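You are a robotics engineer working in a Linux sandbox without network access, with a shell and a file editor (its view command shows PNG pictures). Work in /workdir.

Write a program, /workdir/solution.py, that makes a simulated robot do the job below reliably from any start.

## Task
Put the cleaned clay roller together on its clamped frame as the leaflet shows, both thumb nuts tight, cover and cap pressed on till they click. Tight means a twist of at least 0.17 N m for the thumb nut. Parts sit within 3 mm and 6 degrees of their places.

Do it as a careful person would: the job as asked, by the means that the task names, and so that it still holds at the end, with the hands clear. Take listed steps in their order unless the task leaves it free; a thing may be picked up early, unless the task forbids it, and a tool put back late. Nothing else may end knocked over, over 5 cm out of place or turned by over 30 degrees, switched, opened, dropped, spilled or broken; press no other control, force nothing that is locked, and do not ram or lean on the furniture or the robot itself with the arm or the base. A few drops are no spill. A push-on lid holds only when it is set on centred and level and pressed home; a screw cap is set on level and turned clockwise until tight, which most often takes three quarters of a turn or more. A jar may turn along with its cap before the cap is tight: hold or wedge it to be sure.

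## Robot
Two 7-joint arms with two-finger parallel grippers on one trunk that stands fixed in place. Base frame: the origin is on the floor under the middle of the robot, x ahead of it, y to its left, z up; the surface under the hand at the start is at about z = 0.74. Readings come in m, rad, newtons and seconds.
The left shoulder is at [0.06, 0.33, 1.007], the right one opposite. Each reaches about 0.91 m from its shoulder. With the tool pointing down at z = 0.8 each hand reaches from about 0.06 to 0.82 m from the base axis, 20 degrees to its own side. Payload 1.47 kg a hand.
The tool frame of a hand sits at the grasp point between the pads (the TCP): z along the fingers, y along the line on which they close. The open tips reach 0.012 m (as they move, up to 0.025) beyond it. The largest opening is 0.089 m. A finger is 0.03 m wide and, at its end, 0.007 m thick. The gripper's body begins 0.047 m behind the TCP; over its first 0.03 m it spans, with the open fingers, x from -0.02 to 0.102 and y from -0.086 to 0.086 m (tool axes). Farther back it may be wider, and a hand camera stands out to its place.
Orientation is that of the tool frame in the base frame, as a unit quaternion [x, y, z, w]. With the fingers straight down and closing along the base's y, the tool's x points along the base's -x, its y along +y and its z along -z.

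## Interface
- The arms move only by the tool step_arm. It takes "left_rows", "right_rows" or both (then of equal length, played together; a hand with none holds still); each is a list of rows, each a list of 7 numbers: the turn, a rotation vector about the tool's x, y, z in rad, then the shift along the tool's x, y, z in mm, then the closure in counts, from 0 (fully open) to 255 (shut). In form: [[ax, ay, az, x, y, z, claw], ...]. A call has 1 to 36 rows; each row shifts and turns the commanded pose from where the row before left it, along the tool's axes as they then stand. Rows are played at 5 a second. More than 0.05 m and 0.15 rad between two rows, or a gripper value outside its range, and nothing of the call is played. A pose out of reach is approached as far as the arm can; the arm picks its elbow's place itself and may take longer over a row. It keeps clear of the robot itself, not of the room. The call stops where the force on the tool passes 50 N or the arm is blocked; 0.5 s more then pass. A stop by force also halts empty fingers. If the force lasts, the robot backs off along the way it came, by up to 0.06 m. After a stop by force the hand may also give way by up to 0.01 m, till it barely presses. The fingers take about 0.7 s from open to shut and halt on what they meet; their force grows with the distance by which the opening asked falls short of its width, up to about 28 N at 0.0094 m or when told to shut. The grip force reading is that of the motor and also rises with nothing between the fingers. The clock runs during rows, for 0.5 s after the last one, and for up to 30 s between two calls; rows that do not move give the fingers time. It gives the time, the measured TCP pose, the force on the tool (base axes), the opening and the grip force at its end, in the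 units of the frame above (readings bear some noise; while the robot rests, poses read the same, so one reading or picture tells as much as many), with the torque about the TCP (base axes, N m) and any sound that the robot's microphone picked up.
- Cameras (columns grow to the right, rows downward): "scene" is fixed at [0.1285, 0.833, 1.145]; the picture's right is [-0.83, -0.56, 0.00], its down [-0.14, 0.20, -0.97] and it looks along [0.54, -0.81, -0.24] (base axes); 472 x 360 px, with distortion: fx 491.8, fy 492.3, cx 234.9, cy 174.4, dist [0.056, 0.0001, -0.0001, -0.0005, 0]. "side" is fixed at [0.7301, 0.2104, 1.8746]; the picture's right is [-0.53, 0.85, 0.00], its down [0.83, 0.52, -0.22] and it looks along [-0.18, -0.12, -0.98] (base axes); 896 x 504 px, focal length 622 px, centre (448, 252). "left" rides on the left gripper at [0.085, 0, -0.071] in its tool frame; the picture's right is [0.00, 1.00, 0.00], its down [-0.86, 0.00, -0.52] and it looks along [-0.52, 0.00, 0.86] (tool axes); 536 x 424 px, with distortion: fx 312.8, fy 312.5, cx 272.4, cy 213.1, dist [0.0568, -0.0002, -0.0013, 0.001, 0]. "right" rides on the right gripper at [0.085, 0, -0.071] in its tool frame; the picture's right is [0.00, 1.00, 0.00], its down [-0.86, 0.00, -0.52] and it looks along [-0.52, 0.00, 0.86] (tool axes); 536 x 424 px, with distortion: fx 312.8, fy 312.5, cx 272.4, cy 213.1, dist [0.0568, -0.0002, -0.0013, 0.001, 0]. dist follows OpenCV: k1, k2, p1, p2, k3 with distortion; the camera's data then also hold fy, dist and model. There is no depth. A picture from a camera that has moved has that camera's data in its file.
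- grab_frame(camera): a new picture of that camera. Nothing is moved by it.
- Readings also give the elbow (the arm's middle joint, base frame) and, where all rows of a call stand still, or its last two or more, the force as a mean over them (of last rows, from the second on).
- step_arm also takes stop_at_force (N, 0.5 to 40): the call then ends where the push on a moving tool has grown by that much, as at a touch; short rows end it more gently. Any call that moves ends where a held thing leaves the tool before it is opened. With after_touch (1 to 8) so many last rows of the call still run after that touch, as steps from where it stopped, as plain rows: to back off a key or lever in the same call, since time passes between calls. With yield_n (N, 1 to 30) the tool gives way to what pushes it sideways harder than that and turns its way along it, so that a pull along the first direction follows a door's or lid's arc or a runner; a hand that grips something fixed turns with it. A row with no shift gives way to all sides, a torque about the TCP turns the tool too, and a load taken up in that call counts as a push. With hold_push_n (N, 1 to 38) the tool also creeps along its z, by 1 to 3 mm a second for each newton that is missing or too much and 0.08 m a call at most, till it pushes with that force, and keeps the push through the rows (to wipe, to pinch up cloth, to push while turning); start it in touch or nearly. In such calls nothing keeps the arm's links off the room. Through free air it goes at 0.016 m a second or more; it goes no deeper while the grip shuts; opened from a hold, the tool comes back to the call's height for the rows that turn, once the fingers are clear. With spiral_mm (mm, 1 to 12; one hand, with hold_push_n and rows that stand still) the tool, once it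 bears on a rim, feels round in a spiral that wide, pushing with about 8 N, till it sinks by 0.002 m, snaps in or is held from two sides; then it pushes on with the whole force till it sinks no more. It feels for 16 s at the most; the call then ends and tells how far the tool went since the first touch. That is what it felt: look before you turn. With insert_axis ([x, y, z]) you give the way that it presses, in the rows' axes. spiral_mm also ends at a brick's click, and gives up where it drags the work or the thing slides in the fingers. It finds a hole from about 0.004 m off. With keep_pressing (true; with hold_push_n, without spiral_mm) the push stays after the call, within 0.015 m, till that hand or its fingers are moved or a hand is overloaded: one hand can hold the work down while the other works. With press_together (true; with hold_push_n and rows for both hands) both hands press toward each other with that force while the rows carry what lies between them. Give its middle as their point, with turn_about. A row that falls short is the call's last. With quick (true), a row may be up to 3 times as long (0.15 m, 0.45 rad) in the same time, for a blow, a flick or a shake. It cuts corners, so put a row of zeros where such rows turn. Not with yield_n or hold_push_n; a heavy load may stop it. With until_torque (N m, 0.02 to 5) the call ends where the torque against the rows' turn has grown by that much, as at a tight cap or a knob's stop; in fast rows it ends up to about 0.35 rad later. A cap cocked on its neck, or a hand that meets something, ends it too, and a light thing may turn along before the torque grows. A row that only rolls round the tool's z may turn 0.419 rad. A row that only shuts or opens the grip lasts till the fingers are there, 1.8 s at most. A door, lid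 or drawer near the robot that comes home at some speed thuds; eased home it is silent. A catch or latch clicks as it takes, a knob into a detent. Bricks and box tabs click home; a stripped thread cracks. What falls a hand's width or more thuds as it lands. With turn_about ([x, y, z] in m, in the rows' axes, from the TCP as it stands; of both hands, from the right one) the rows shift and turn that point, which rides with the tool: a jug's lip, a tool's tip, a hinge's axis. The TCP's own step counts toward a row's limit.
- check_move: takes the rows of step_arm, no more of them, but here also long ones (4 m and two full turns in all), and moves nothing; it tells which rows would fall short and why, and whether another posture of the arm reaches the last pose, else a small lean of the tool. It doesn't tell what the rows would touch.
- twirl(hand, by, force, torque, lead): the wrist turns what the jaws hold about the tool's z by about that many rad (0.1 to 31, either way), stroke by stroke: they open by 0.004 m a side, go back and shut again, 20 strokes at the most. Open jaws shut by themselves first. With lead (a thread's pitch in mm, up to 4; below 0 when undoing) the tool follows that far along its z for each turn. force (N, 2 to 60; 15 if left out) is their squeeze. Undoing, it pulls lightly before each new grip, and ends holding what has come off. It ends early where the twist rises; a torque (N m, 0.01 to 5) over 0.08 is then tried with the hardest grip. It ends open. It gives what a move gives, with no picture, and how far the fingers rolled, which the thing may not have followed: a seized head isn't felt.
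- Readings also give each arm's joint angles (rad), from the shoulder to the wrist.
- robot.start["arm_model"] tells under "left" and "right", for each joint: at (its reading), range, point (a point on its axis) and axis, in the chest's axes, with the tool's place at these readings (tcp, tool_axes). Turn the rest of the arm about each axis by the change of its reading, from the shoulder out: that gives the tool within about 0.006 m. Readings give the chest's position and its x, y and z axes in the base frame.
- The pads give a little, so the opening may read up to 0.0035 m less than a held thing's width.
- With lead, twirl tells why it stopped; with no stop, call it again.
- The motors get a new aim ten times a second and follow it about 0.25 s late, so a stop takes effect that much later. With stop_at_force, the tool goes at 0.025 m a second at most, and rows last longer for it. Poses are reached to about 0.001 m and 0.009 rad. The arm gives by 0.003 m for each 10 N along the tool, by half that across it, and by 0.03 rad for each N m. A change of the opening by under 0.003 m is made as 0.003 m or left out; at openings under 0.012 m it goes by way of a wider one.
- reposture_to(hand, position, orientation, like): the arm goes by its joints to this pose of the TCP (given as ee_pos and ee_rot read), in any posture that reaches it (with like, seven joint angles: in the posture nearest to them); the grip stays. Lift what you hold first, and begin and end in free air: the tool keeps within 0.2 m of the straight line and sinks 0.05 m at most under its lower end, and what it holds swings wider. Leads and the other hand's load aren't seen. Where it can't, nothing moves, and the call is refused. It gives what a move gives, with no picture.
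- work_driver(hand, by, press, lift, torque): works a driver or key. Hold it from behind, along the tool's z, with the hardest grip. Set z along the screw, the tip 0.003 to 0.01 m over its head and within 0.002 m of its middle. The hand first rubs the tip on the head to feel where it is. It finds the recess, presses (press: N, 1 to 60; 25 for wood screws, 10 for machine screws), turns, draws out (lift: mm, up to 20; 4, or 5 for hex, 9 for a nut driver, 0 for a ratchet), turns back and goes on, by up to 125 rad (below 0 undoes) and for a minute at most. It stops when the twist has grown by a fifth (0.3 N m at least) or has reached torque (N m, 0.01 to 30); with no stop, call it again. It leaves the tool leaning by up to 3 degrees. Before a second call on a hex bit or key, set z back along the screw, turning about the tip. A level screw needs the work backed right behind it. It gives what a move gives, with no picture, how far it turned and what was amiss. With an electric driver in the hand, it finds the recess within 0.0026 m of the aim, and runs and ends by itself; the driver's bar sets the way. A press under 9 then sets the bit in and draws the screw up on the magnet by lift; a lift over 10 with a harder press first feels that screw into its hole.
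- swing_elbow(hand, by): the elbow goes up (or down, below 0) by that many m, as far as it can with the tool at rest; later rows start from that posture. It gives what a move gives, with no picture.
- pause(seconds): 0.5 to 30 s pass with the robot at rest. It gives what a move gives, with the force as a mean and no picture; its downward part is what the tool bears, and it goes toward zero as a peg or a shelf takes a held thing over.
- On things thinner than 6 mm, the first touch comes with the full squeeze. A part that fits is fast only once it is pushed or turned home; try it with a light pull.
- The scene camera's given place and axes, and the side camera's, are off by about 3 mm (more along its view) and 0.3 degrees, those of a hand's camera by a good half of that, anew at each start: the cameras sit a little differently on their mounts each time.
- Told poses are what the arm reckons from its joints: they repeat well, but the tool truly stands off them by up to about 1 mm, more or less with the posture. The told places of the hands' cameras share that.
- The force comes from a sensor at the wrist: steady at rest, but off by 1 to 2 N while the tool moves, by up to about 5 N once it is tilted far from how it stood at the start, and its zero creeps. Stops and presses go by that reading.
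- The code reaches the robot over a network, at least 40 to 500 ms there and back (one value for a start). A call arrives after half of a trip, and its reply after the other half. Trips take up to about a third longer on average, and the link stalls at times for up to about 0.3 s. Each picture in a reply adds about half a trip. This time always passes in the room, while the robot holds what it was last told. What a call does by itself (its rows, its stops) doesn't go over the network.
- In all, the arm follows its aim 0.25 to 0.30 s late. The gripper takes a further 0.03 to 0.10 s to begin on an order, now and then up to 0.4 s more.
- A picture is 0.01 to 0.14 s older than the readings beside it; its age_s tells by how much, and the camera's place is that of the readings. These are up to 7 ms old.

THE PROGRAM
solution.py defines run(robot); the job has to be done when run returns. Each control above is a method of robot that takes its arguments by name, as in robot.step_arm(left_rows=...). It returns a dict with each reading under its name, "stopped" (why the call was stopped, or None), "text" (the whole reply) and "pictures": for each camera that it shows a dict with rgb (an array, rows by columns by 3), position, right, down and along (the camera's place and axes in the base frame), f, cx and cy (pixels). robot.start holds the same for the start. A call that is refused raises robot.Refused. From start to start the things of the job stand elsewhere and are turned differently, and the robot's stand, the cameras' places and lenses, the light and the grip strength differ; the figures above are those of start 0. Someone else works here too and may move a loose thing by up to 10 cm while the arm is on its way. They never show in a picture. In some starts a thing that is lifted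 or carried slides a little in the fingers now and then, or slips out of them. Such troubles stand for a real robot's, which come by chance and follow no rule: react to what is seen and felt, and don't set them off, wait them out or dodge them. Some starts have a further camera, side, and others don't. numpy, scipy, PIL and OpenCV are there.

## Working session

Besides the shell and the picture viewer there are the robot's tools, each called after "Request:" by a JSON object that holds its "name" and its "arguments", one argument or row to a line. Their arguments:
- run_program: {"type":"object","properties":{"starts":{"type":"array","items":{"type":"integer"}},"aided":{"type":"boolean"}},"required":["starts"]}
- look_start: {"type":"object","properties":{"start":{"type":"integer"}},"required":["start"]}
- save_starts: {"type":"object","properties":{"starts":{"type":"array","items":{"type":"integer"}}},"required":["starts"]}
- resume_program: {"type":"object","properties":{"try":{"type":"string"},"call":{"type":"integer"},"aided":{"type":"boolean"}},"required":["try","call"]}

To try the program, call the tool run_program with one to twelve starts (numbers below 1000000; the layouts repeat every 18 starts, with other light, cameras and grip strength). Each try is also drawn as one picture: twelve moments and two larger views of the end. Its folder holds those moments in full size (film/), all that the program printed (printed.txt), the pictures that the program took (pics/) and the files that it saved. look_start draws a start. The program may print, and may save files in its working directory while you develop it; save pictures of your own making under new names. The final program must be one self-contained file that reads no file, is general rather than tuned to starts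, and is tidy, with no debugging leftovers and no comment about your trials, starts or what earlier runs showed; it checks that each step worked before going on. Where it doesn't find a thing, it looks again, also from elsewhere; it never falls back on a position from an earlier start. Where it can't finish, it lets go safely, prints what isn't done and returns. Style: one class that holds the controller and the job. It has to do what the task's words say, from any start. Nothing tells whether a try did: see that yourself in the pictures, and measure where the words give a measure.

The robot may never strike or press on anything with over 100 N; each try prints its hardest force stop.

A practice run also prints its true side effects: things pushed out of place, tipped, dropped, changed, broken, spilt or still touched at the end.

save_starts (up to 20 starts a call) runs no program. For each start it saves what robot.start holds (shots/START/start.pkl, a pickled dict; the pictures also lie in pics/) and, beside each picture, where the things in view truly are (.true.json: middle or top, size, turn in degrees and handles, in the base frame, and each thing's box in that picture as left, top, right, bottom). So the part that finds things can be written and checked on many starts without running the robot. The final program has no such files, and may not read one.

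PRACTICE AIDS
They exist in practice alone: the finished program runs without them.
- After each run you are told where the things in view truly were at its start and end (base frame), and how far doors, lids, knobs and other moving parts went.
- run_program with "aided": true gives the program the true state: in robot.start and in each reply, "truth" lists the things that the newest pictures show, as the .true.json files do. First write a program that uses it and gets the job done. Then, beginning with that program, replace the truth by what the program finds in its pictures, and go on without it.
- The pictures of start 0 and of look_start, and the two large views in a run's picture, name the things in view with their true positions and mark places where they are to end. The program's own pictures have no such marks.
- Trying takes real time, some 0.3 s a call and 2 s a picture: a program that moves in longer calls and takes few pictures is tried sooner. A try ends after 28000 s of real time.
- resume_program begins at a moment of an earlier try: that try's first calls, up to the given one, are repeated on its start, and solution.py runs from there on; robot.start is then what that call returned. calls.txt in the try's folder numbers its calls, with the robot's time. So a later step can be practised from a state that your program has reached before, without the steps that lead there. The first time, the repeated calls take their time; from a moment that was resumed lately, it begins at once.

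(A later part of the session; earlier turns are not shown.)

```bash
cd /workdir && cat src/f_find.py
```

```text
# ---------------------------------------------------------------- finding things

# Shades of each material: log(red / green), log(green / blue) and log(brightness), less the table's.
SHADES = {'table': [(0, 0, 0.05), (0, 0.02, -0.3)],
          'ground': [(0, 0, 0.05), (0, 0.02, -0.3), (0.03, 0.05, -0.7), (0.23, 0.37, -0.05)],
          'paper': [(0.02, 0.1, 0.35), (0.03, 0.12, 0.1)],
          'wood': [(0.23, 0.37, -0.05), (0.14, 0.2, 0.1), (0.27, 0.4, -0.6)],
          'brass': [(-0.02, 0.17, 0.35), (0.05, 0.35, 0.3), (0.12, 0.55, 0.15), (0.24, 0.7, -0.2),
                    (0.2, 0.58, -0.5), (0.28, 0.8, -0.85), (0.35, 1, -1.3), (0.43, 1.05, -0.9), (0.52, 1.35, -0.7)],
          'ivory': [(0, 0.09, 0.4), (0.03, 0.15, 0.15), (0.07, 0.2, -0.3), (0.1, 0.2, -0.7)],
          'brown': [(0.26, 0.28, -0.3), (0.3, 0.34, -0.8), (0.3, 0.36, -1.3)],
          'pink': [(0.67, -0.35, 0.05), (0.48, -0.25, 0.1), (0.38, -0.21, 0.12), (0.65, -0.3, -0.6),
                   (0.77, -0.33, -0.35), (0.85, -0.32, -0.8), (0.85, -0.3, -1.15)],
          'green': [(-0.32, 0.1, -0.15), (-0.2, 0.05, 0.1), (-0.28, 0.1, -0.7)],
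          'black': [(0.02, 0, -0.8), (0.06, 0.06, -1.3), (0.1, 0.1, -1.8), (0.18, 0.22, -1.4)],
          'steel': [(0, 0, 0.4), (0, 0.02, -0.15), (0.06, 0.1, -0.57), (0.26, 0.4, -0.45)]}
SHADE_SPREAD = np.array([0.09, 0.14, 0.3], np.float32)
DOUBTFUL, LIKELY, CLEAR, SURE = 0.22, 0.3, 0.34, 0.45  # credits of a sighting
SURVEY = [(540, 590), (430, 400), (640, 400), (640, 130), (430, 130),
          (430, -140), (640, -140), (640, -410), (430, -410), (540, -600)]
LOOKOUTS = list(itertools.product((420, 660), (520, 270, 20, -230, -480, -700)))
MAP_CORNER, MAP_CELL, MAP_SHAPE = (100, -900), 3, (330, 600)
LEDGES = 0.0, 11.5, 20.3, 29.5, 150.0  # the table, the frame's foot, the parts board, the cheek, the side plate


def shades_of(rgb):
    red, green, blue = np.moveaxis(np.log(rgb + 6), -1, 0)
    return np.stack([red - green, green - blue, (red + green + blue) / 3], -1)


def commonest_shade(shades, guess):
    """The centre of the cluster of shades that lies nearest to the guess."""
    for width in (0.1, 0.07, 0.05, 0.04, 0.04):
        weights = np.exp(-np.sum(((shades - guess) / (width, width, 0.5)) ** 2, 1))
        guess = (weights @ shades + 20 * guess) / (weights.sum() + 20)
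    return guess


def likeness(shot, pixels, material):
    """How much (0 to 1) the picture looks like that material at these pixels."""
    shades = (shades_of(sample(shot.rgb, pixels)) - shot.grey)[..., None, :]
    return np.exp(-0.5 * np.min(np.sum(((shades - SHADES[material]) / SHADE_SPREAD) ** 2, -1), -1))


def pixel_grid(shot, spacing):
    height, width = shot.rgb.shape[:2]
    return np.mgrid[4:width - 4:spacing, 4:height - 4:spacing].reshape(2, -1).T


def colour_match(model, pose, shots, others=()):
    """The share of the model's surface in view that has its colour in the pictures."""
    matches = [[]]
    for shot in shots:
        points, colours = in_sight(facing_skin, model, pose, shot, others)
        pixels = project(shot, apply(pose, points))
        matches += [likeness(shot, pixels[colours == colour], colour) for colour in set(colours)]
    matches = np.concatenate(matches)
    return matches.sum() / (len(matches) + 10)


def resting(model, stance):
    """The model's pose when it rests on the table in this stance, its centre over the origin."""
    pose = turn(X, stance[0]) @ turn(Z, stance[1]) @ shift(*-model.centre)
    return shift(z=TABLE - (apply(pose, model.cloud)[:, 2].min() if stance[0] else -model.centre[2])) @ pose


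@functools.cache
def set_downs(model):
    """(toll, stance as set down, stance at rest): a part may be let go tipped, as long as it falls back."""
    found = [(0, stance, stance) for stance in model.stances]
    for tilt, side in sorted({(tilt, side) for tilt, own in model.stances for _, side in model.stances
                              if tilt == 0 or tilt < 180 and side == own}):
        heights = [apply(resting(model, (tilt + extra, side)), model.skin.mean(0))[2] for extra in range(6, 90, 3)]
        brink = 6 + 3 * np.argmax(np.diff(heights) < 0)
        found += [(4 * share ** 2, (tilt + share * brink, side), (tilt, side)) for share in (0.35, 0.55, 0.75)]
    return found


def cells(points):
    """Indices of these points in a map of the table."""
    return tuple(np.clip((points[..., k] - MAP_CORNER[k]) // MAP_CELL, 0, MAP_SHAPE[k] - 1).astype(int)
                 for k in (0, 1))


def map_points(z):
    x, y = (np.indices(MAP_SHAPE) + 0.5) * MAP_CELL + np.reshape(MAP_CORNER, (2, 1, 1))
    return np.dstack([x, y, np.full(MAP_SHAPE, z)])


def height_map(things):
    heights = np.zeros(MAP_SHAPE, np.float32)
    for model, pose in things:
        points = apply(pose, model.cloud)
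        np.maximum.at(heights, cells(points), points[:, 2] - TABLE)
    return cv2.morphologyEx(heights, cv2.MORPH_CLOSE, np.ones((3, 3)))


def vicinity(model, pose, reach):
    """A map of where the model would be if it had strayed from that pose by no more than the reach."""
    return np.hypot(*(map_points(0) - apply(pose, model.centre)).T[:2]).T < reach + model.radius


def table_top(likenesses):
    """A map of the rectangle that holds all the wide patches which look like the table."""
    wide = cv2.morphologyEx(np.uint8(likenesses > 0.55), cv2.MORPH_OPEN, np.ones((25, 25)))
    return cv2.rectangle(np.zeros(MAP_SHAPE, np.uint8), cv2.boundingRect(wide), 1, cv2.FILLED) > 0


def ledges(others, area):
    """Heights over the table at which a thing may stand, each with a map of where in that area it can."""
    heights = height_map([other for other in others if other[0] in (FRAME, BOARD, PLATE)])
    return [(level, area & (cv2.dilate(np.uint8(np.abs(heights - level) < 3), np.ones((7, 7))) > 0))
            for level in LEDGES]


def edge_match(shot, view, grain, points, directions):
    """How well (0 to 1) edges at these points agree with the gradients of a blurred view."""
    pixels, normals = picture_normals(shot, points, directions)
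    contrast = grain * edge_strength(view, pixels, normals) / sample(view.level, pixels)[..., 0]
    return contrast / (contrast + 0.03)


def grain_of(model, shot, centre):
    """The blur (pixels) at which the model still shows its shape."""
    size = 20 if model in ROLLERS else model.radius
    return max(size * shot.lens[0, 0] / np.linalg.norm(shot.pose[:3, 3] - centre) / 13, 1)


def open_spots(shot, pixels, z, floors, others):
    """Where these pixels' rays reach that height over a floor, as far as no known thing is in the way."""
    if not len(pixels):
        return np.zeros((0, 3))
    spots = [on_level(shot, pixels, z + level) for level, _ in floors]
    unclaimed = visible(shot, on_level(shot, pixels, TABLE), [other for other in others if other[0].bands])
    spots = np.concatenate([points[where[cells(points)] & unclaimed] for points, (_, where) in zip(spots, floors)])
    spots = spots[np.hypot(*(spots - shot.pose[:3, 3]).T[:2]) < 700]
    return spots[visible(shot, spots, others)]


def batches(count, samples):
    """Slices that split so many candidates into lots of a modest size."""
    size = 40000 // samples
    return [slice(first, first + size) for first in range(0, count, size)]


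def streaks(model, shot, floors, others):
    """A roller on its side shines in a streak between darker flanks; gives the best (score, pose) pairs by that."""
    light = np.log(shot.rgb.min(2) + 6)
    pixels = pixel_grid(shot, 3)
    glint = sample(cv2.morphologyEx(light, cv2.MORPH_TOPHAT, np.ones((31, 31)))[..., None], pixels)[:, 0]
    spots = open_spots(shot, pixels[glint > 0.25], TABLE + 17, floors, others)
    spins = np.array([turn(Z, yaw) @ turn(X, 90) for yaw in range(0, 180, 3)])
    spot, spin = np.indices((len(spots), len(spins))).reshape(2, -1)
    for along, kept in ((np.arange(-40, 41, 40), 6000), (np.arange(-78, 79, 4), 300)):
        grid = np.array(list(itertools.product((0, -8.5, 8.5), [0], along)))
        grids, scores = np.array([apply(pose, grid) for pose in spins]), np.zeros(len(spot))
        for lot in batches(len(spot), len(grid)):
            pixels = project(shot, grids[spin[lot]] + spots[spot[lot], None])
            middle, *flanks = np.split(sample(light[..., None], pixels)[..., 0], 3, 1)
            ridge = np.tanh(2 * (middle - np.max(flanks, 0)))
            scores[lot] = np.where(np.abs(along) < 50, ridge, -0.5 * np.maximum(ridge, 0)).mean(1)
        best = np.argsort(-scores)[:kept]
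        scores, spot, spin = scores[best], spot[best], spin[best]
    found = [(score, shift(*spots[i] - 6 * Z) @ spins[k] @ shift(z=-64)) for score, i, k in zip(scores, spot, spin)]
    return [(score, polish(model, pose @ shift(z=64) @ turn(Y, yaw) @ shift(z=-64), [shot], (0, 0, 30, 0, 0, 45),
                           neighbours(model, pose, others), pose[:3, :3]))
            for score, pose in distinct(model, found, 3) for yaw in (0, 180)]


def sweep(model, stance, shot, floors, others):
    """Tries a resting pose at every heading on all that has its colour; gives the best (score, pose) pairs."""
    eye = apply(inverse(stance), (0, 0, TABLE + 370))
    edges, directions, *_ = facing_edges(model, eye)
    skin, colours = facing_skin(model, eye, 600)
    inland = np.linalg.norm(skin[:, None] - edges, axis=2).min(1) * (colours == model.colour)
    anchor = apply(stance, skin[np.argmax(inland)])
    grain = grain_of(model, shot, on_level(shot, shot.lens[:2, 2], TABLE)[0])
    view = gradients(shot.rgb, grain)
    pixels = pixel_grid(shot, 1.3 * grain)
    pixels = pixels[likeness(shot, pixels, model.colour) > np.maximum(likeness(shot, pixels, 'table'), 0.25)]
    spots = open_spots(shot, pixels, anchor[2], floors, others)
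    period = model.symmetry if abs(stance[2, 2]) > 0.9 else 360
    spins = [turn(Z, yaw) @ shift(*-anchor) @ stance for yaw in np.arange(0, period or 1, 7.5)]
    spot, spin = np.indices((len(spots), len(spins))).reshape(2, -1)
    scores, random = np.zeros(len(spot)), np.random.default_rng(0)

    def placed(points, lot):
        return np.array([apply(pose, points) for pose in spins])[spin[lot]] + spots[spot[lot], None]

    for samples, kept in ((6, 12000), (14, 2000), (40, 300), (100, 300)):
        picked, patches = random.integers(len(edges), size=samples), random.integers(len(skin), size=samples // 2)
        for lot in batches(len(spot), samples):
            points, ahead = placed(edges[picked], lot), placed(edges[picked] + directions[picked], lot)
            scores[lot] += edge_match(shot, view, grain, points, ahead - points).sum(1)
            for colour in set(colours[patches]):
                points = placed(skin[patches][colours[patches] == colour], lot)
                scores[lot] += likeness(shot, project(shot, points), colour).sum(1)
        best = np.argsort(-scores)[:kept]
        scores, spot, spin = scores[best], spot[best], spin[best]
    return distinct(model, [(score / 240, shift(*spots[i]) @ spins[k]) for score, i, k in zip(scores, spot, spin)], 4)


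def best_of(scored):
    return max(scored, key=lambda pair: pair[0], default=(0.0, None))


def distinct(model, scored, count):
    """The best of these (score, pose) pairs that differ from one another."""
    chosen = []
    for score, pose in sorted(scored, key=lambda pair: -pair[0]):
        marks = apply(pose, model.centre + model.radius * np.array([0 * Z, Z, X * (model.symmetry == 360)]))
        if all(np.linalg.norm(marks - other, axis=1).max() > 0.35 * model.radius for *_, other in chosen):
            chosen.append((score, pose, marks))
            if len(chosen) == count:
                break
    return [(score, pose) for score, pose, _ in chosen]


def polish(model, pose, shots, reach, others=(), axes=np.eye(3), pivot=None, effort=1):
    """Searches for a better pose within that reach (along and about the axes), in ever finer rounds."""
    basis, random = np.kron(np.eye(2), axes) * np.array(reach, float), np.random.default_rng(0)
    centre = apply(pose, model.centre if pivot is None else pivot)
    views = []
    for shot in shots:
        points, directions, *_ = in_sight(facing_edges, model, pose, shot, others)
        skin, colours = in_sight(facing_skin, model, pose, shot, others)
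        if len(points) > 15:
            picked, grain = random.integers(len(points), size=70), min(grain_of(model, shot, centre), 3)
            views.append((shot, gradients(shot.rgb, grain), grain, apply(pose, points[picked]),
                          directions[picked] @ pose[:3, :3].T, apply(pose, skin[colours == model.colour][:25])))
    states = np.r_[np.zeros((1, 6)), random.uniform(-1, 1, (700 * effort, 6))]
    for scatter in (0.2, 0.1, 0.05, 0.0):
        twists = states @ basis.T
        spins, scores = Rotation.from_rotvec(np.radians(twists[:, 3:])).as_matrix(), np.zeros(len(states))

        def moved(points):
            return (points - centre) @ spins.transpose(0, 2, 1) + (centre + twists[:, None, :3])

        for shot, view, grain, points, directions, skin in views:
            scores += edge_match(shot, view, grain, moved(points), directions).sum(1)
            scores += likeness(shot, project(shot, moved(skin)), model.colour).sum(1)
        best = states[np.argsort(-scores)[:12 * effort]]
        states = np.clip(np.r_[best, random.normal(np.repeat(best, 16, 0), scatter)], -1, 1)
    return nudged(pose, basis @ best[0], centre) if views else pose


def credit(model, pose, shots, support, others):
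    """How sure (0 to 1) it is that the model stands at this pose, by its edges and its colours."""
    return support * np.sqrt(colour_match(model, pose, shots, others))


def neighbours(model, pose, others):
    centre = apply(pose, model.centre)
    return [(other, place) for other, place in others
            if np.linalg.norm(apply(place, other.centre) - centre) < other.radius + model.radius + 90]


def plausible(model, pose, shots, others):
    """Whether the model would stand clear of the other things, with bare table or one of them around it."""
    others, points = neighbours(model, pose, others), apply(pose, model.coarse)
    centre = apply(pose, model.centre)
    core, rim = points - 3 * unit(points - centre), points + 9 * unit((points - centre) * (1, 1, 0))
    for other, place in others:
        if (inside(other.solids, apply(inverse(place), core)).mean() > 0.25
                or other.bands and model.bands and np.linalg.norm(apply(place, other.centre) - centre) < 15):
            return False
    parts = [other for other in others if other[0].bands and model.bands]
    if not any(visible(shot, on_level(shot, project(shot, centre), TABLE + 1), parts) for shot in shots) and parts:
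        return False
    rim[:, 2] = TABLE + 0.5
    around = [likeness(shot, project(shot, rim[visible(shot, rim, [(model, pose), *others])]), 'ground')
              for shot in shots]
    return model in (FRAME, PLATE) or np.mean(np.concatenate([np.ones(8), *around]) > 0.3) > 0.6


def grounded(model, pose, eye):
    """The pose moved along the line of sight until the model's lowest point is on the nearest ledge."""
    gaps = apply(pose, model.cloud)[:, 2].min() - TABLE - np.array(LEDGES)
    ray = apply(pose, model.centre) - eye
    return shift(*-ray / ray[2] * np.clip(min(gaps, key=abs), -6, 6)) @ pose


def flipped(model, pose, axis, degrees):
    """The pose turned about one of the model's own axes through its centre."""
    return pose @ shift(*model.centre) @ turn(axis, degrees) @ shift(*-model.centre)


def squared(model, pose):
    """A round part that lies on its side is rolled until its x axis is level."""
    return pose if model.symmetry else pose @ turn(Z, -roll_of(pose))


def sunk(model, pose):
    return max(TABLE - apply(pose, model.cloud)[:, 2].min(), 0)


def examine(model, pose, shots, others, reach):
    """Settles a pose that may be off by that reach, or turned to a like heading. Gives (credit, pose)."""
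    near = neighbours(model, pose, others)
    seeing = [shot for shot in shots if in_view(shot, apply(pose, model.coarse)).mean() > 0.3]
    if not seeing:
        return 0.0, pose
    level = abs(pose[2, 2]) > 0.9
    spin = 16 if model is GEAR else 10 if model.symmetry or not level else 0
    starts = [(pose, 0.25, 0.2) if level else (pose, 0.4, 8)]
    if model is PLATE:
        starts = [(shift(*pose[:2, 3], TABLE) @ turn(Z, heading(pose)), 0.25, 0.2), (pose, 3, 12)]
    results = []
    for start, lift, tipping in starts:
        tries = [start]
        if reach:
            start = polish(model, start, seeing, (reach, reach, 4 * (lift - 0.25), tipping, tipping, spin), near)
            tries = [flipped(model, start, Z, yaw) for yaw in model.twins]
        if reach and model in ROLLERS and not level:  # its shine may draw it aside
            tries += [shift(*aside * np.cross(Z, pose[:3, 2])) @ place for place, asides
                      in ((pose, (-3, 0, 3)), (start, (-5, 5))) for aside in asides]
        for twin in tries:
            for _ in range(1 if level else 2):
                twin = twin if level else grounded(model, twin, seeing[-1].pose[:3, 3])
                twin, support = fit(model, twin, seeing, (3, 3, lift, tipping / 2, tipping / 2, spin / 2), others=near)
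            odd = max(min(abs(lean(twin) - tilt) for tilt, _ in (UPRIGHT, *model.stances)) - 15, 0)
            trust = 1 - 0.02 * lift - 0.03 * sunk(model, twin) - 0.02 * odd
            results.append((trust * credit(model, twin, seeing, support, near), squared(model, twin)))
    return best_of(results)


def shares_seen(model, pose, shots, others):
    """How much of the model each picture would show."""
    return [visible(shot, apply(pose, model.coarse), neighbours(model, pose, others)).mean() + 0.01 for shot in shots]


def locate(model, shots, others, stances, area):
    """The likeliest places of such a thing in an area of the map, as (credit, pose) pairs.
    What is partly out of view counts less."""
    floors = ledges(others, area)[:None if model.bands else 1]
    found = []
    for stance in stances:
        guesses = []
        for shot in shots:
            guesses += (streaks(model, shot, floors, others) if model in ROLLERS
                        else sweep(model, resting(model, stance), shot, floors, others))
        found += [examine(model, pose, shots, others, 13) for _, pose in distinct(model, guesses, 5 + len(shots))]
    return [(score * np.any([in_view(shot, apply(pose, model.coarse)) for shot in shots], 0).mean()
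             * min(max(shares_seen(model, pose, shots, others)) / 0.5, 1), pose)
            for score, pose in found if plausible(model, pose, shots, others)]


def weigh(model, pose, shots, others):
    """The mean credit of a pose in these pictures, each counting by how much of the model it shows."""
    others = neighbours(model, pose, others)
    shares = shares_seen(model, pose, shots, others)
    fits = [fit(model, pose, [shot], [0.4] * 6, (2, 1.5), others=others) for shot in shots]
    scores = [credit(model, near, [shot], support, others) for shot, (near, support) in zip(shots, fits)]
    return np.average(scores, weights=shares) * min(max(shares) / 0.5, 1) * (1 - 0.03 * sunk(model, pose))


def make_out(model, guess, seats, shots, others):
    """The likeliest (credit, pose) of a part in close pictures, whether it rests in a stance or lies aslant.
    Of poses with like credits, that one wins which accounts for more edges."""

    def evidence(pair):
        near = neighbours(model, pair[1], others)
        outlines = [in_sight(facing_edges, model, pair[1], shot, near)[3] for shot in shots]
        return pair[0] * np.sum(1 + np.concatenate(outlines)) ** 0.75

    guesses = [guess, *seats] + [flipped(model, guess, X, 180)] * (INVERTED in model.stances)
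    found = [examine(model, pose, shots, others, 5) for pose in guesses]
    found += locate(model, shots, others, model.stances, vicinity(model, guess, 50))
    scored = [(weigh(model, pose, shots, others), pose) for _, pose in distinct(model, found, 5)]
    reach = np.array([5, 5, 8] + [min(700 / model.radius, 35)] * 3)
    for count in (4, 2):
        for _, pose in distinct(model, scored, count):
            near = neighbours(model, pose, others)
            for scale, effort in ((1, 10 - count), (0.6, 3), (0.3, 2)):
                pose = polish(model, pose, shots, scale * reach, near, effort=effort)
            for yaw in model.twins:
                twin = fit(model, flipped(model, pose, Z, yaw), shots, (2, 2, 2, 5, 5, 5), others=near)[0]
                scored.append((0.9 * weigh(model, twin, shots, near), squared(model, twin)))
    return max(scored, key=evidence)


def at_seat(model, pose, seat):
    error = inverse(seat) @ pose
    return (np.linalg.norm(np.maximum(error[:3, 3], (-np.inf, -np.inf, 0))) < 3 and lean(error) < 6
            and (model.symmetry != 360 or abs(heading(error)) < 6))


def material_maps(shots, z, materials):
    """For each material a map of its mean likeness at height z; 0 where no picture shows."""
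    points = map_points(z).reshape(-1, 3)
    sums, counts = np.zeros((len(materials), len(points)), np.float32), np.zeros(len(points), np.float32)
    for shot in shots:
        seen = in_view(shot, points, 2)
        sums[:, seen] += [likeness(shot, project(shot, points[seen]), material) for material in materials]
        counts += seen
    return (sums / np.maximum(counts, 1)).reshape(-1, *MAP_SHAPE)


def leaflet_pose(contrast, frame, shots):
    """Finds the leaflet by the line behind the frame where the table gives way to paper, then by its edges."""
    strip = np.array(list(itertools.product(range(-210, 211, 20), (-12, -7.5, -3, 3, 7.5, 12), [0])))
    spots = frame[:3, 3] + list(itertools.product(range(100, 400, 2), range(-200, 201, 10), [0]))
    yaws = np.arange(-114, -65, 2)
    scores = np.array([contrast[cells(spots[:, None] + apply(turn(Z, yaw), strip))] @ np.sign(strip[:, 1])
                       for yaw in yaws])
    yaw, spot = np.unravel_index(np.argmax(scores), scores.shape)
    pose = shift(*spots[spot]) @ turn(Z, yaws[yaw]) @ turn(X, 60)
    pose = fit(SHEET, pose, shots, (1, 8, 1, 0.2, 0.2, 2), (9, 6, 3, 2), pivot=np.zeros(3))[0]
    ends = np.array(list(itertools.product((-210, 210), range(10, 300, 10), [0])))

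    def brighter_inside(pose):
        total = 0.0
        for shot in shots:
            seen = ends[in_view(shot, apply(pose, ends))]
            inner, outer = (shades_of(sample(shot.rgb, project(shot, apply(pose, seen * (scale, 1, 1)))))[:, 2]
                            for scale in (0.985, 1.015))
            total += np.clip(inner - outer, -0.2, 0.2).sum()
        return total

    return max((pose @ shift(aside) for aside in range(-40, 41, 2)), key=brighter_inside)
```

```bash
cd /workdir && cp src_bak025/p_handle.py src/ && cat src/n_look.py && cat t_roll.py
```

```text
    # ------------------------------------------------------------ looking

    def snap(self, hand):
        picture = self.robot.grab_frame(camera=hand)['pictures'][hand]
        tool = shift(*-self.camera_offsets[hand]) @ told_camera(picture) @ inverse(CAMERA_MOUNT)
        return self.develop(hand, make_shot(picture, tool, self.opening(hand)))

    def develop(self, hand, shot):
        """Gives a picture its camera's true pose, and the shade that the table has in it."""
        shot.hand, shot.pose = hand, shot.tool @ self.mounts[hand]
        shot.grey = commonest_shade(shades_of(sample(shot.rgb, pixel_grid(shot, 6))), self.greys[hand])
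        return shot

    def overview(self, x, y):
        """A picture from high above this spot, or as near to it as an arm gets."""
        hand = HANDS[int(y < 0)]
        shoulder, camera = self.shoulders[hand], downward(90 if hand == 'left' else -90) @ turn(Z, 90)
        tool = shift(max(x, 400), y, TABLE + 370) @ camera @ inverse(CAMERA_MOUNT)
        while slack_of(shoulder, tool) < 15:
            tool = shift(*10 * unit((shoulder - tool[:3, 3]) * (1, 1, 0))) @ tool
        self.travel(hand, tool)
        return self.snap(hand)

    def tune_camera(self, hand, shots):
        self.mounts[hand] = calibrate(shots)
        middle = map_points(TABLE)[57:200:2, 200:400:2].reshape(-1, 3)
        shades = np.concatenate([shades_of(sample(shot.rgb, project(shot, middle[in_view(shot, middle)])))
                                 for shot in shots])
        self.greys[hand] = commonest_shade(shades, np.median(shades, 0))
        for shot in shots:
            self.develop(hand, shot)

    def others(self, *without):
        """Model and pose of all else whose place is known."""
        return [(thing.model, thing.pose) for thing in self.things
                if thing not in without and thing.state not in ('held', 'lost')]

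    def vacant(self, slots, thing):
        """The poses of those slots of the parts board that no other thing stands in."""
        poses = [self.board.pose @ slot for slot in slots if self.board.state != 'lost']
        return [pose for pose in poses if all(np.hypot(*(pose - other)[:2, 3]) > 8 for _, other in self.others(thing))]

    def recognise(self, thing, shots):
        """Looks for a thing in these pictures: in its slots, upright, and then in any stance.
        Gives the best (credit, pose), which is taken for the thing if it convinces."""
        model, others = thing.model, self.others(thing)
        slots = self.vacant([turn(Z, yaw) @ shift(*slot) for slot in SLOTS.get(model, ()) for yaw in (0, 180)], thing)
        best = 0.0, None
        for stances in (None, model.stances[:1], model.stances[1:]):
            found = ([examine(model, slot, shots, others, 0) for slot in slots + thing.seats] if stances is None
                     else locate(model, shots, others, stances, self.table))
            best = best_of([best, *((score - 0.13 * self.doubts(thing, pose), pose) for score, pose in found)])
            if self.convinces(thing, best[0]):
                thing.pose, thing.state = best[1], 'seen'
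                break
        return best

    @staticmethod
    def convinces(thing, score):
        """Whether a sighting is good enough to stop looking; each false one has raised the bar."""
        return score > min(LIKELY + 0.04 * len(thing.decoys), SURE)

    @staticmethod
    def doubts(thing, pose):
        """How often a closer look has failed to find the thing at this pose."""
        return sum(np.linalg.norm(apply(pose, thing.model.centre) - decoy) < 12 for decoy in thing.decoys)

    @staticmethod
    def give_up_on(part, reason):
        """Notes that what was taken for the part may be something else, and gives the setback to raise."""
        part.state = 'lost'
        part.decoys.append(apply(part.pose, part.model.centre))
        return Setback(reason)

    def follow_board(self, shots):
        """Sees whether the parts board has been moved, along with all that stands on it."""
        board, before = self.board, self.board.pose
        riders = {thing: thing.state for thing in self.things
                  if thing.model in SLOTS and thing.state not in ('held', 'lost') and before is not None
                  and inside(BOARD.solids, apply(inverse(before), thing.pose[:3, 3] - 2 * Z))}
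        for thing in riders:
            thing.state = 'lost'
        if self.recognise(board, shots)[0] > LIKELY and before is not None:
            board.pose = min(board.pose, board.pose @ turn(Z, 180), key=lambda pose: angle_between(pose, before))
        for thing, state in riders.items():
            thing.pose, thing.state = board.pose @ inverse(before) @ thing.pose, state

    def viewpoints(self, hand, thing):
        """The poses of the tool from which a thing can be seen closely, each with its line of sight and its merit."""
        model, cloud = thing.model, self.obstacles(detail='coarse')
        others = neighbours(model, thing.pose, self.others(thing))
        points = apply(thing.pose, thinned(model.coarse, model.radius / 2))
        for yaw, pitch, farther in itertools.product(range(0, 360, 30), (0, 20, 35, -50), (1, 1.5)):
            sight = apply(downward(yaw, pitch), SIGHT)
            eye = apply(thing.pose, model.centre) - farther * (115 + 1.5 * model.radius) * sight
            tool = shift(*eye) @ downward(yaw, pitch) @ shift(*-CAMERA_MOUNT[:3, 3])
            cost = strain(self.shoulders[hand], tool)
            if cost < np.inf and self.passable(hand, tool, cloud):
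                hidden = np.mean(np.any([hidden_by(*other, eye, points) for other in others], 0))
                merit = 1.3 - hidden - 0.1 * cost - 0.4 * farther + 0.1 * sight[2] ** 2
                yield Record(hand=hand, tool=tool, sight=sight, merit=merit)

    def look_around(self, thing):
        """Close pictures of a thing from three sides, by the hand that gets the better views."""
        views = max((list(self.viewpoints(hand, thing)) for hand in HANDS),
                    key=lambda views: sum(max(view.merit, 0.01) ** 2 for view in views))
        shots = []
        for _ in range(min(len(views), 6)):
            view = max(views, key=lambda view: view.merit)
            views.remove(view)
            for other in views:
                other.merit -= np.exp(-np.sum((other.sight - view.sight) ** 2) / 0.3)
            with contextlib.suppress(Setback):
                self.travel(view.hand, view.tool)
                shots.append(self.snap(view.hand))
            if len(shots) == 3:
                break
        return shots or [self.overview(*thing.pose[:2, 3])]

    def scrutinise(self, part):
        """Makes certain how a part lies, by a close look from several sides. Small parts are more easily
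        mistaken, so they have to show more clearly."""
        model = part.model
        if model in SLOTS and self.board.state != 'lost' and distance(part.pose, self.board.pose) < 150:
            self.follow_board([self.overview(*part.pose[:2, 3])])
        score, pose = make_out(model, part.pose, part.seats, self.look_around(part), self.others(part))
        if score < (CLEAR if model.radius < 30 else LIKELY) - 0.02 * part.hunts:
            raise self.give_up_on(part, 'a closer look does not show it')
        part.pose, part.state = pose, 'certain' if apart(model, pose, part.pose) < 30 + model.radius else 'doubtful'

    def vantages(self, thing):
        """Sets of pictures: of where a thing was last, then of all the table, and into the frame's corners."""
        spots = LOOKOUTS
        if thing.pose is not None:
            last = thing.pose[:2, 3]
            spots = [last, last + (0, 70), *sorted(spots, key=lambda spot: np.linalg.norm(spot - last))]
        shots = []
        for count, spot in enumerate(spots):
            with contextlib.suppress(Setback):
                shots = [*shots[-1:], self.overview(*spot)]
                yield shots
                if count == 3 and thing.seats:
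                    yield self.look_around(self.frame)

    def search(self, thing):
        """Looks for a thing anew. If no picture shows it clearly, a part is taken to be where it is likeliest."""
        best = 0.0, None
        for shots in self.vantages(thing):
            if thing.model in SLOTS:
                self.follow_board(shots)
            best = best_of([best, self.recognise(thing, shots)])
            if self.convinces(thing, best[0]):
                break
        if best[0] <= LIKELY:
            thing.hunts += 1
            if best[0] < DOUBTFUL / 2 or not thing.model.bands:
                thing.decoys.clear()
                raise Setback(f'the {thing.model.name} is nowhere to be seen')
        thing.pose, thing.state = best[1], 'doubtful' if thing.model.bands else 'seen'

    def survey(self):
        """Looks the table over, and finds the frame, the parts and what stands in the way."""
        for hand in HANDS:
            self.start_afresh(hand)
        shots = [self.overview(*spot) for spot in SURVEY]
        for hand in HANDS:
            self.tune_camera(hand, [shot for shot in shots if shot.hand == hand])
        self.take_stock(shots)
        for thing in 2 * self.things:
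            if thing.state == 'lost':
                with contextlib.suppress(Setback):
                    self.search(thing)
                    if thing.state == 'doubtful':
                        self.scrutinise(thing)
        self.sockets = [inverse(self.board.pose) @ shift(*pose[:3, 3]) for model, pose in self.others()
                        if model in ROLLERS and lean(pose) < 10 and self.board.state != 'lost']

    def take_stock(self, shots):
        table, paper, wood = material_maps(shots, TABLE + 2, ('table', 'paper', 'wood'))
        self.table = table_top(table)
        if self.recognise(self.frame, shots)[0] <= LIKELY:
            self.search(self.frame)
        self.frame.state = 'fixed'
        for hand in HANDS:
            self.frames[hand] = fit(FRAME, self.frame.pose, [shot for shot in shots if shot.hand == hand],
                                    (2, 2, 1, 0.1, 0.1, 0.5))[0]
        scene = make_shot(self.robot.start['pictures']['scene'], shift(z=-1000), OPEN)
        scene.pose = told_camera(self.robot.start['pictures']['scene'])
        self.things.append(Record(model=SHEET, pose=leaflet_pose(paper - table, self.frame.pose, [*shots, scene]),
                                  state='fixed'))
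        for thing in sorted(self.things, key=lambda thing: -thing.model.radius):
            if thing.state == 'lost':
                self.recognise(thing, shots)
        known = cv2.dilate(np.uint8(height_map(self.others()) > 2), np.ones((7, 7)))
        self.bare = self.table & (cv2.medianBlur(np.uint8(table > 0.55) | known, 5) > 0)
        inland = cv2.morphologyEx(np.uint8(self.bare), cv2.MORPH_CLOSE, np.ones((41, 41)))
        wooden = map_points(TABLE)[cv2.medianBlur(np.uint8(wood > 0.6), 3) * inland > known]
        self.clutter = np.concatenate([wooden + z * Z for z in (4, 8, 12)])
from t_scr import *
import t_scr
def build_cases():
    out=[]
    for run in '021_start301 021_start306 021_start307 021_start308 022_start300 022_start302 022_start304 022_start305 022_start308 022_start310 022_start311 031_start5738'.split():
        if run.startswith('031'):
            start,d,things,_,_=pickle.load(open('state5738.pkl','rb')); names=[m.name for m in (FRAME,BOARD,*[s.model for s in LEAFLET],SHEET)]
            ST=[dict(d,things=[(n,*t) for n,t in zip(names,things)],shot=0)]; t_scr._cache.clear(); t_scr._cache[run]=(pickle.load(open(f'runs/{run}/shots.pkl','rb')),ST)
        P,ST=raw(run)
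        for i,p in enumerate(P):
            for t in p.get('truth') or []:
                m=NAMES.get(t['name'])
                if m in ROLLERS and 60<t['tilt']<120 and t['centre'][2]<0.785 and p['position'][2]>1.1:
                    st=[s for s in ST if s['shot']<=i][-1]; s=shots_of(run,[i],st)[0]
                    c=np.array(t['centre'])*1000
                    if not in_view(s,c[None])[0]: continue
                    others=[(n,q) for n,q,x in st['things'] if n!=m.name and x not in('lost','held')]
                    out.append((run,i,m.name,c,t,others,s))
    return out
if __name__=='__main__':
    C=build_cases(); print(len(C)); keep=[]
    for run,i,n,c,t,others,s in C:
        print(run[4:],i,n[:5],c.round(),t['tilt'],round(np.hypot(*(c-s.pose[:3,3])[:2])))
        if np.hypot(*(c-s.pose[:3,3])[:2])<330: keep.append((run,i,n,c,t,others,dict(rgb=s.raw,tool=s.tool,opening=s.opening,pose=s.pose,grey=s.grey,lens=s.lens,dist=s.dist)))
    pickle.dump(keep,open('rollcases.pkl','wb')); print(len(keep))
```

```bash
cd /workdir && cat src/c_parts.py src/e_see.py; nproc
```

```text
# ---------------------------------------------------------------- the parts

TABLE = 740.0
FRONT, BACK = (51.1, -12.5), (51.1, 12.5)
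RODS = (-58.2, -13.0), (-4.1, 13.0)
SQUARE = oblong(1, 1)


def cheek_outline():
    wide, narrow = oblong(152, 65.7, 7), oblong(152, 53.6, 7)
    taper = np.array([(28.6, 32.85), (15.8, 26.8)])
    return np.concatenate([wide[:7], taper, narrow[7:21], taper[::-1] * (1, -1), wide[21:]])


def teeth_outline():
    tooth = np.array([(9.7, -1.5), (14.3, -0.6), (14.3, 0.6), (9.7, 1.5)])
    return np.concatenate([tooth @ turn(Z, 30 * k)[:2, :2].T for k in range(12)])


def hole(radius, bottom, top, at=(0, 0)):
    return turned([(radius, bottom), (radius, top)], None, at)


def band(width, bottom, top, spins=None, at=(0, 0)):
    """A stretch of a part that the pads can hold; spins lists the headings, if not all will do."""
    return Record(width=width, bottom=bottom, top=top, spins=spins, at=at)


def roller(name, length):
    return build([turned([(3.5, 0), (5, 2), (5, 15), (10.4, 15), (11, 15.6), (11, 113.4), (10.4, 114), (5, 114),
                          (5, 125)], 'steel'),
                  solid(SQUARE, [(7, 125), (7, length - 4), (3.6, length)], 'steel')],
                 name, 'steel', 90, 2.0, stances=[LYING], bands=[band(22, 96, 114), band(22, 52, 84)], weight=2.8)


# A stance is a tilt and the heading of the side that the part is tipped onto.
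UPRIGHT, LYING, INVERTED = (0, 0), (90, 0), (180, 0)

FRAME = build([slab(oblong(240, 119.5), 0.3, 11.3, 'wood'), slab(cheek_outline(), 11.3, 29.5, 'green')]
              + [hole(8, 18, 29.5, at) for at in (FRONT, BACK)]
              + [turned([(4, 29.5), (4, 162), (2.5, 165.5)], 'steel', at) for at in RODS]
              + [slab(oblong(34, 20), 11.3, 33.5, 'black', (u, 0)) for u in (-88.5, 88.5)]
              + [solid(ring(6, 30), [(6.1, 33.5), (6.1, 38.2)], 'steel', (u, 0)) for u in (-92, 92)],
              'frame', 'green', 360, 2.5, twins=(0, 180))
BOARD = build([slab(oblong(195, 159.4), 0.3, 20.3, 'wood')], 'parts board', 'wood', 180, 3.5)
SHEET = build([slab(oblong(422, 304), -2, 0, 'paper', (0, 152))], 'leaflet', 'paper', 360, 5.0)
BUSH = build([turned([(7.1, 0), (7.1, 9.4), (9.55, 9.4), (9.55, 17)], 'brass'), hole(5.8, 0, 17)],
             'bush', 'brass', 0, stances=[UPRIGHT, INVERTED, (75, 0), LYING],
             bands=[band(19, 9.4, 17), band(14.2, 0, 9.4)])
ROLLERS = LONG_ROLLER, SHORT_ROLLER = roller('long roller', 167), roller('short roller', 144)
TUBE = build([turned([(7.8, 0), (7.8, 108.6)], 'black'), hole(4.5, 0, 108.6)], 'spacer tube', 'black', 0, 2.0,
             stances=[UPRIGHT, LYING], bands=[band(15.6, 87, 108.6)])
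PLATE = build([slab(cheek_outline(), 0.4, 11.2, 'green')]
              + [hole(5.7, 0.4, 11.2, at) for at in (FRONT, BACK)] + [hole(4.6, 0.4, 11.2, at) for at in RODS],
              'side plate', 'green', 360, 2.0, twins=(0, 180),
              bands=[band(width, 0, 12, (0, 180), (u, 0)) for width, u in ((54, -3), (54, -40), (66, 48))])
NUT = build([turned([(7.7, 0), (7.7, 5.2), (12.1, 5.2), (12.1, 16)], 'brass'), hole(4.9, 0, 16)],
            'thumb nut', 'brass', 0, stances=[UPRIGHT, INVERTED, LYING, (50, 0)], bands=[band(24.5, 5.2, 16)])
GEAR = build([slab(teeth_outline(), 0, 6.3, 'ivory'), turned([(9, 6.3), (9, 15.8)], 'ivory'),
              slab(7.7 * SQUARE, 0, 15.8)], 'gear', 'ivory', 90, twins=(0, 30, 60),
             stances=[UPRIGHT, INVERTED, (119, 0)], bands=[band(18, 7, 16), band(28.4, 0, 6.3)])
COVER = build([slab(oblong(37, 62, 5), 0, 20.6, 'pink'), slab(oblong(33, 58, 3), 0, 18.4),
               hole(5.8, 18.3, 20.6, (0, -12.6))], 'cover', 'pink', 360, twins=(0, 180),
              stances=[UPRIGHT, INVERTED, (90, 90), (90, 270), LYING, (90, 180)],
              bands=[band(37, 7, 21, (90, 270)), band(62, 7, 21, (0, 180))])
CRANK = build([turned([(9.55, 0), (9.55, 9)], 'steel'), slab(oblong(63, 10), 0, 4.8, 'steel', (31.5, 0)),
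               turned([(7.9, 4.8), (8.9, 7.5), (8.9, 38.5), (6, 42.8)], 'brown', (54, 0)), slab(8.2 * SQUARE, 0, 9)],
              'crank', 'brown', 360, stances=[UPRIGHT, LYING, (90, 180)],
              bands=[band(19, 0, 9, (0, 180)), band(17.8, 12, 38, at=(54, 0))])
CAP = build([turned([(8.9, 0), (8.9, 13.7), (6, 16.8)], 'black'), hole(5.5, 0, 14)],
            'cap', 'black', 0, stances=[UPRIGHT, INVERTED, LYING], bands=[band(18, 2, 14)])

# Where parts stand on the parts board, in its axes or in those turned by a half turn.
SLOTS = {LONG_ROLLER: [(64.7, 50, 6)], SHORT_ROLLER: [(-2.2, 50, 6)], TUBE: [(-69.6, 50, 21), (-69.6, -50, 21)],
         BUSH: [(64.7, -50, 10.9), (-2.2, -50, 10.9)]}


def fitting(model, at, height, entry, yaw=0.0, fixing=None):
    """A step of the leaflet: a part's seat on the frame, how far above it the part first engages, and what
    makes it fast. That sets how far the fingers may be skew to the part's axis."""
    return Record(model=model, seat=shift(*at, height) @ turn(Z, yaw), entry=entry, fixing=fixing,
                  skew={'thread': 0, 'click': 16}.get(fixing, 90))


LEAFLET = [fitting(BUSH, BACK, 21.5, 9, fixing='push'), fitting(BUSH, FRONT, 21.5, 9, fixing='push'),
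           fitting(LONG_ROLLER, FRONT, 23, 15), fitting(SHORT_ROLLER, BACK, 23, 165, yaw=15),
           fitting(TUBE, RODS[1], 30, 136), fitting(TUBE, RODS[0], 30, 136),
           fitting(PLATE, (0, 0), 138.5, 51),
           fitting(NUT, RODS[1], 151, 15, fixing='thread'), fitting(NUT, RODS[0], 151, 15, fixing='thread'),
           fitting(GEAR, FRONT, 151, 39), fitting(GEAR, BACK, 151, 16, yaw=15),
           fitting(COVER, (FRONT[0], 0), 151, 39, fixing='click'),
           fitting(CRANK, FRONT, 172, 18),
           fitting(CAP, FRONT, 181, 9, fixing='click')]
UNSCREWED = 8.0  # how far above its seat a thumb nut meets the thread
THREAD_TURNS = 25.0  # a thumb nut that gets tight in fewer radians is not down on the plate


# ---------------------------------------------------------------- pictures

SWELL = 0.2  # how much larger or smaller than its model a part may look
EVIDENCE = 100  # how many independent measurements the edge points of one fit are worth


def told_camera(picture):
    pose = shift(*1000 * np.array(picture['position']))
    pose[:3, :3] = Rotation.from_matrix(np.c_[picture['right'], picture['down'], picture['along']]).as_matrix()
    return pose


def gradients(rgb, blur):
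    """The picture smoothed, its colour gradients, and the brightness to measure them against."""
    smooth = cv2.GaussianBlur(np.asarray(rgb, np.float32), (0, 0), blur)
    return Record(rgb=smooth, level=cv2.GaussianBlur(smooth.mean(2), (0, 0), 2.0)[..., None] + 30,
                  slopes=[cv2.Scharr(smooth, -1, *order, scale=1 / 32) for order in ((1, 0), (0, 1))])


def make_shot(picture, tool, opening):
    """A hand camera's picture with its gradients, its lens and the state of the hand."""
    lens = np.array([[picture['f'], 0, picture['cx']],
                     [0, picture.get('fy', picture['f']), picture['cy']], [0, 0, 1.0]])
    return Record(**vars(gradients(picture['rgb'], 0.7)), tool=tool, opening=opening, lens=lens,
                  dist=np.array(picture.get('dist', [0] * 5), float))


def project(shot, points):
    local = (points - shot.pose[:3, 3]) @ shot.pose[:3, :3]
    depth = np.maximum(local[..., 2], 1.0)
    x, y = np.clip(local[..., 0] / depth, -3, 3), np.clip(local[..., 1] / depth, -3, 3)
    k1, k2, p1, p2, k3 = shot.dist
    r = x * x + y * y
    gain = 1 + r * (k1 + r * (k2 + r * k3))
    u = x * gain + 2 * p1 * x * y + p2 * (r + 2 * x * x)
    v = y * gain + 2 * p2 * x * y + p1 * (r + 2 * y * y)
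    return np.stack([u, v], -1) * shot.lens.diagonal()[:2] + shot.lens[:2, 2]


def on_level(shot, pixels, z):
    """Where the rays through these pixels meet the level plane at height z."""
    flat = cv2.undistortPoints(np.array(pixels, float).reshape(-1, 1, 2), shot.lens, shot.dist)[:, 0]
    rays = np.c_[flat, np.ones(len(flat))] @ shot.pose[:3, :3].T
    return shot.pose[:3, 3] + rays * ((z - shot.pose[2, 3]) / np.minimum(rays[:, 2:], -1e-3))


def sample(image, pixels):
    flat = pixels.reshape(-1, 2).astype(np.float32)
    rows = np.resize(flat, (len(flat) // 1024 + 1, 1024, 2))
    values = cv2.remap(image, rows, None, cv2.INTER_LINEAR, borderMode=cv2.BORDER_REPLICATE)
    return values.reshape(-1, image.shape[2])[:len(flat)].reshape(pixels.shape[:-1] + image.shape[2:])


def in_view(shot, points, margin=0.5):
    """Which points lie in the picture and are not hidden by the fingers."""
    pixels = project(shot, points)
    seen = np.all((pixels > 3) & (pixels < np.array(shot.rgb.shape[1::-1]) - 4), 1)
    seen &= (points - shot.pose[:3, 3]) @ shot.pose[:3, 2] > 20
    to_tool = inverse(shot.tool)
    fingers = hand_boxes(shot.opening)[:-3] + np.array([[-margin], [margin]])
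    seen[seen] = ~behind_boxes(fingers, apply(to_tool, shot.pose[:3, 3]), apply(to_tool, points[seen]))
    return seen


def hidden_by(model, pose, eye, points, start=0.6):
    """Which points the model, standing at this pose, hides from the eye."""
    to_model = inverse(pose)
    points = apply(to_model, points)
    rays = unit(apply(to_model, eye) - points)
    spans = (np.array([model.low, model.high])[:, None] - points) / np.where(rays == 0, 1e-9, rays)
    enter, leave = np.maximum(spans.min(0).max(1), start), spans.max(0).min(1)
    hidden = enter < leave
    steps = enter[hidden, None] + (leave - enter)[hidden, None] * np.linspace(0, 1, 36) ** 1.6
    hidden[hidden] = inside(model.solids, points[hidden, None] + rays[hidden, None] * steps[..., None]).any(1)
    return hidden


def visible(shot, points, others):
    seen = in_view(shot, points)
    for model, pose in others:
        seen[seen] = ~hidden_by(model, pose, shot.pose[:3, 3], points[seen])
    return seen


def facing_edges(model, eye):
    """Points, directions and outward normals of the edges that the eye sees (model axes), and which are outlines."""
    facing = np.einsum('nkj,nj->nk', model.edges[:, 2:], eye - model.edges[:, 0]) > 0
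    outline = facing[:, 0] != facing[:, 1]
    chosen = np.flatnonzero(outline | (model.sharp & facing[:, 0]))
    lifted = model.edges[chosen, 0] + 0.15 * (model.edges[chosen, 2] + model.edges[chosen, 3])
    chosen = chosen[~hidden_by(model, np.eye(4), eye, lifted)]
    return model.edges[chosen, 0], model.edges[chosen, 1], unit(model.edges[chosen, 2:].sum(1)), outline[chosen]


def facing_skin(model, eye, count=200):
    """Some of the surface points that the eye sees (model axes), and their colours."""
    chosen = np.flatnonzero(np.sum(model.normals * unit(eye - model.skin), 1) > 0.4)
    chosen = np.random.default_rng(0).permutation(chosen)[:count]
    chosen = chosen[~hidden_by(model, np.eye(4), eye, model.skin[chosen] + 2.5 * model.normals[chosen])]
    return model.skin[chosen], model.colours[chosen]


def in_sight(facing, model, pose, shot, others=()):
    """Those of the model's facing edges or skin that show in the picture."""
    found = facing(model, apply(inverse(pose), shot.pose[:3, 3]))
    seen = visible(shot, apply(pose, found[0]), others)
    return [values[seen] for values in found]


def picture_normals(shot, points, directions):
    pixels = project(shot, points)
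    along = unit(project(shot, points + 0.1 * directions) - pixels)
    return pixels, np.stack([along[..., 1], -along[..., 0]], -1)


def edge_strength(shot, pixels, normals):
    """The colour gradient across an edge with these normals, less a share of that along it."""
    dx, dy = (sample(slope, pixels) for slope in shot.slopes)
    across = np.linalg.norm(dx * normals[..., :1] + dy * normals[..., 1:], axis=-1)
    along = np.linalg.norm(dy * normals[..., :1] - dx * normals[..., 1:], axis=-1)
    return np.maximum(across - 0.7 * along, 0)


def nearest_edges(shot, pixels, normals, reach):
    """For each pixel the offset, along its normal, of the likeliest edge, and its clearness (0 to 1)."""
    offsets = np.arange(-reach - 0.5, reach + 0.6, 0.5)
    strength = edge_strength(shot, pixels[:, None] + offsets[:, None] * normals[:, None], normals[:, None])
    before, here, after = strength[:, :-2], strength[:, 1:-1], strength[:, 2:]
    contrast = here / sample(shot.level, pixels)
    clearness = np.where((here >= before) & (here > after), contrast ** 2 / (contrast ** 2 + 0.04 ** 2), 0)
    best = np.argmax(clearness * np.exp(-0.8 * (offsets[1:-1] / reach) ** 2), 1)
    pick = np.arange(len(pixels)), best
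    fine = 0.25 * (after - before)[pick] / np.maximum((2 * here - before - after)[pick], 1e-6)
    return offsets[1:-1][best] + np.clip(fine, -0.25, 0.25), clearness[pick]


def crowd(pixels):
    """How many of these pixels fall together with each, as they do on edges that are seen end on."""
    _, owners, counts = np.unique(np.rint(pixels / 1.5) @ (1, 4096), return_inverse=True, return_counts=True)
    return counts[owners]


def fit(model, pose, shots, spread, reaches=(5, 3, 2, 1.5), axes=np.eye(3), others=(), pivot=None):
    """Aligns the model's edges with the pictures'. spread tells how far the given pose may be off along and about
    the axes; blur and bevels may also swell or shrink the part. Returns the pose and the share of edges seen."""
    basis = np.c_[np.kron(np.eye(2), axes) * np.array(spread, float), np.zeros(6)]
    centre = apply(pose, model.centre if pivot is None else pivot)
    state, support = np.zeros(7), 0.0
    for reach in reaches:
        current = nudged(pose, basis @ state, centre)
        slopes, offsets, weights, votes = [], [], [], []
        for shot in shots:
            points, directions, outward, outline = in_sight(facing_edges, model, current, shot, others)
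            if len(points) < 8:
                continue
            points, swell = apply(current, points + SWELL * state[6] * outward), SWELL * outward @ current[:3, :3].T
            pixels, normals = picture_normals(shot, points, directions @ current[:3, :3].T)
            offset, clearness = nearest_edges(shot, pixels, normals, reach)
            push = np.stack([np.sum((project(shot, points + 0.1 * axis) - pixels) * normals, 1) * 10
                             for axis in np.eye(3)], 1)
            lever = points - centre - (basis @ state)[:3]
            slopes.append(np.c_[np.c_[push, np.radians(np.cross(lever, push))] @ basis[:, :6], np.sum(push * swell, 1)])
            offsets.append(offset)
            weights.append(clearness)
            votes.append(np.where(outline, 1.0, 0.5) / crowd(pixels))
        if not slopes:
            return pose, 0.0
        slopes, offsets, weights, votes = map(np.concatenate, (slopes, offsets, weights, votes))
        step = np.zeros(7)
        for scale in (reach, reach / 2, reach / 3, reach / 4):
            trust = weights / (1 + ((offsets - slopes @ step) / scale) ** 2) ** 2 * EVIDENCE / len(weights)
            step = np.linalg.solve(slopes.T @ (slopes * trust[:, None]) + np.eye(7),
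                                   slopes.T @ (trust * offsets) - state)
        state += step
        support = np.average(weights * np.exp(-((offsets - slopes @ step) / 1.1) ** 2), weights=votes)
    return nudged(pose, basis @ state, centre), support


def finger_outline(opening):
    """Points and directions (tool axes) along the straight outlines of both fingers."""
    lines = [((16, 6.85, -4), (16, 6.85, -16)), ((15, 2.5, -1.15), (15, 6, -1.15)),
             ((11, 0.05, -0.95), (-11, 0.05, -0.95)), ((-14.65, 0.05, -5), (-14.65, 0.05, -34))]
    base = np.array([0, opening / 2, tip_reach(opening)])
    points = np.concatenate([np.linspace(a, b, 16) + base for a, b in lines])
    directions = np.repeat([unit(np.subtract(b, a)) for a, b in lines], 16, axis=0)
    return (np.concatenate([points, points * (1, -1, 1)]),
            np.concatenate([directions, directions * (1, -1, 1)]))


def calibrate(shots):
    """The camera's true seat on the hand, from where the fingers show in its pictures.
    The last unknown is by how many pixels the lens's blur makes them look thinner."""
    spread = np.array([1.6, 1.6, 1.6, 0.16, 0.16, 0.16, 0.5])
    outlines = [finger_outline(shot.opening) for shot in shots]

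    def camera(values):
        return Record(pose=nudged(CAMERA_MOUNT, values[:6], CAMERA_MOUNT[:3, 3]), lens=shots[0].lens,
                      dist=shots[0].dist)

    def misfit(values, points, found, normals, weights, scale):
        errors = np.sum((project(camera(values), points) - found) * normals, 1) + values[6]
        return np.r_[1.5 * weights * errors / np.sqrt(len(shots) * np.hypot(1, errors / scale)), values / spread]

    values = np.zeros(7)
    for reach in (14, 9, 5, 3, 2, 2):
        marks = []
        for shot, (points, directions) in zip(shots, outlines):
            pixels, normals = picture_normals(camera(values), points, directions)
            offsets, clearness = nearest_edges(shot, pixels, normals, reach)
            found = pixels + offsets[:, None] * normals
            before, after = (sample(shot.rgb, found + side * normals).max(1) for side in (-2.5, 2.5))
            dark_on_light = np.minimum(before, after) < 0.6 * np.maximum(before, after)
            marks.append((points, found, normals * np.sign(after - before)[:, None], clearness * dark_on_light))
        values = least_squares(misfit, values, args=(*map(np.concatenate, zip(*marks)), reach / 8)).x
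    return camera(values).pose
2
```

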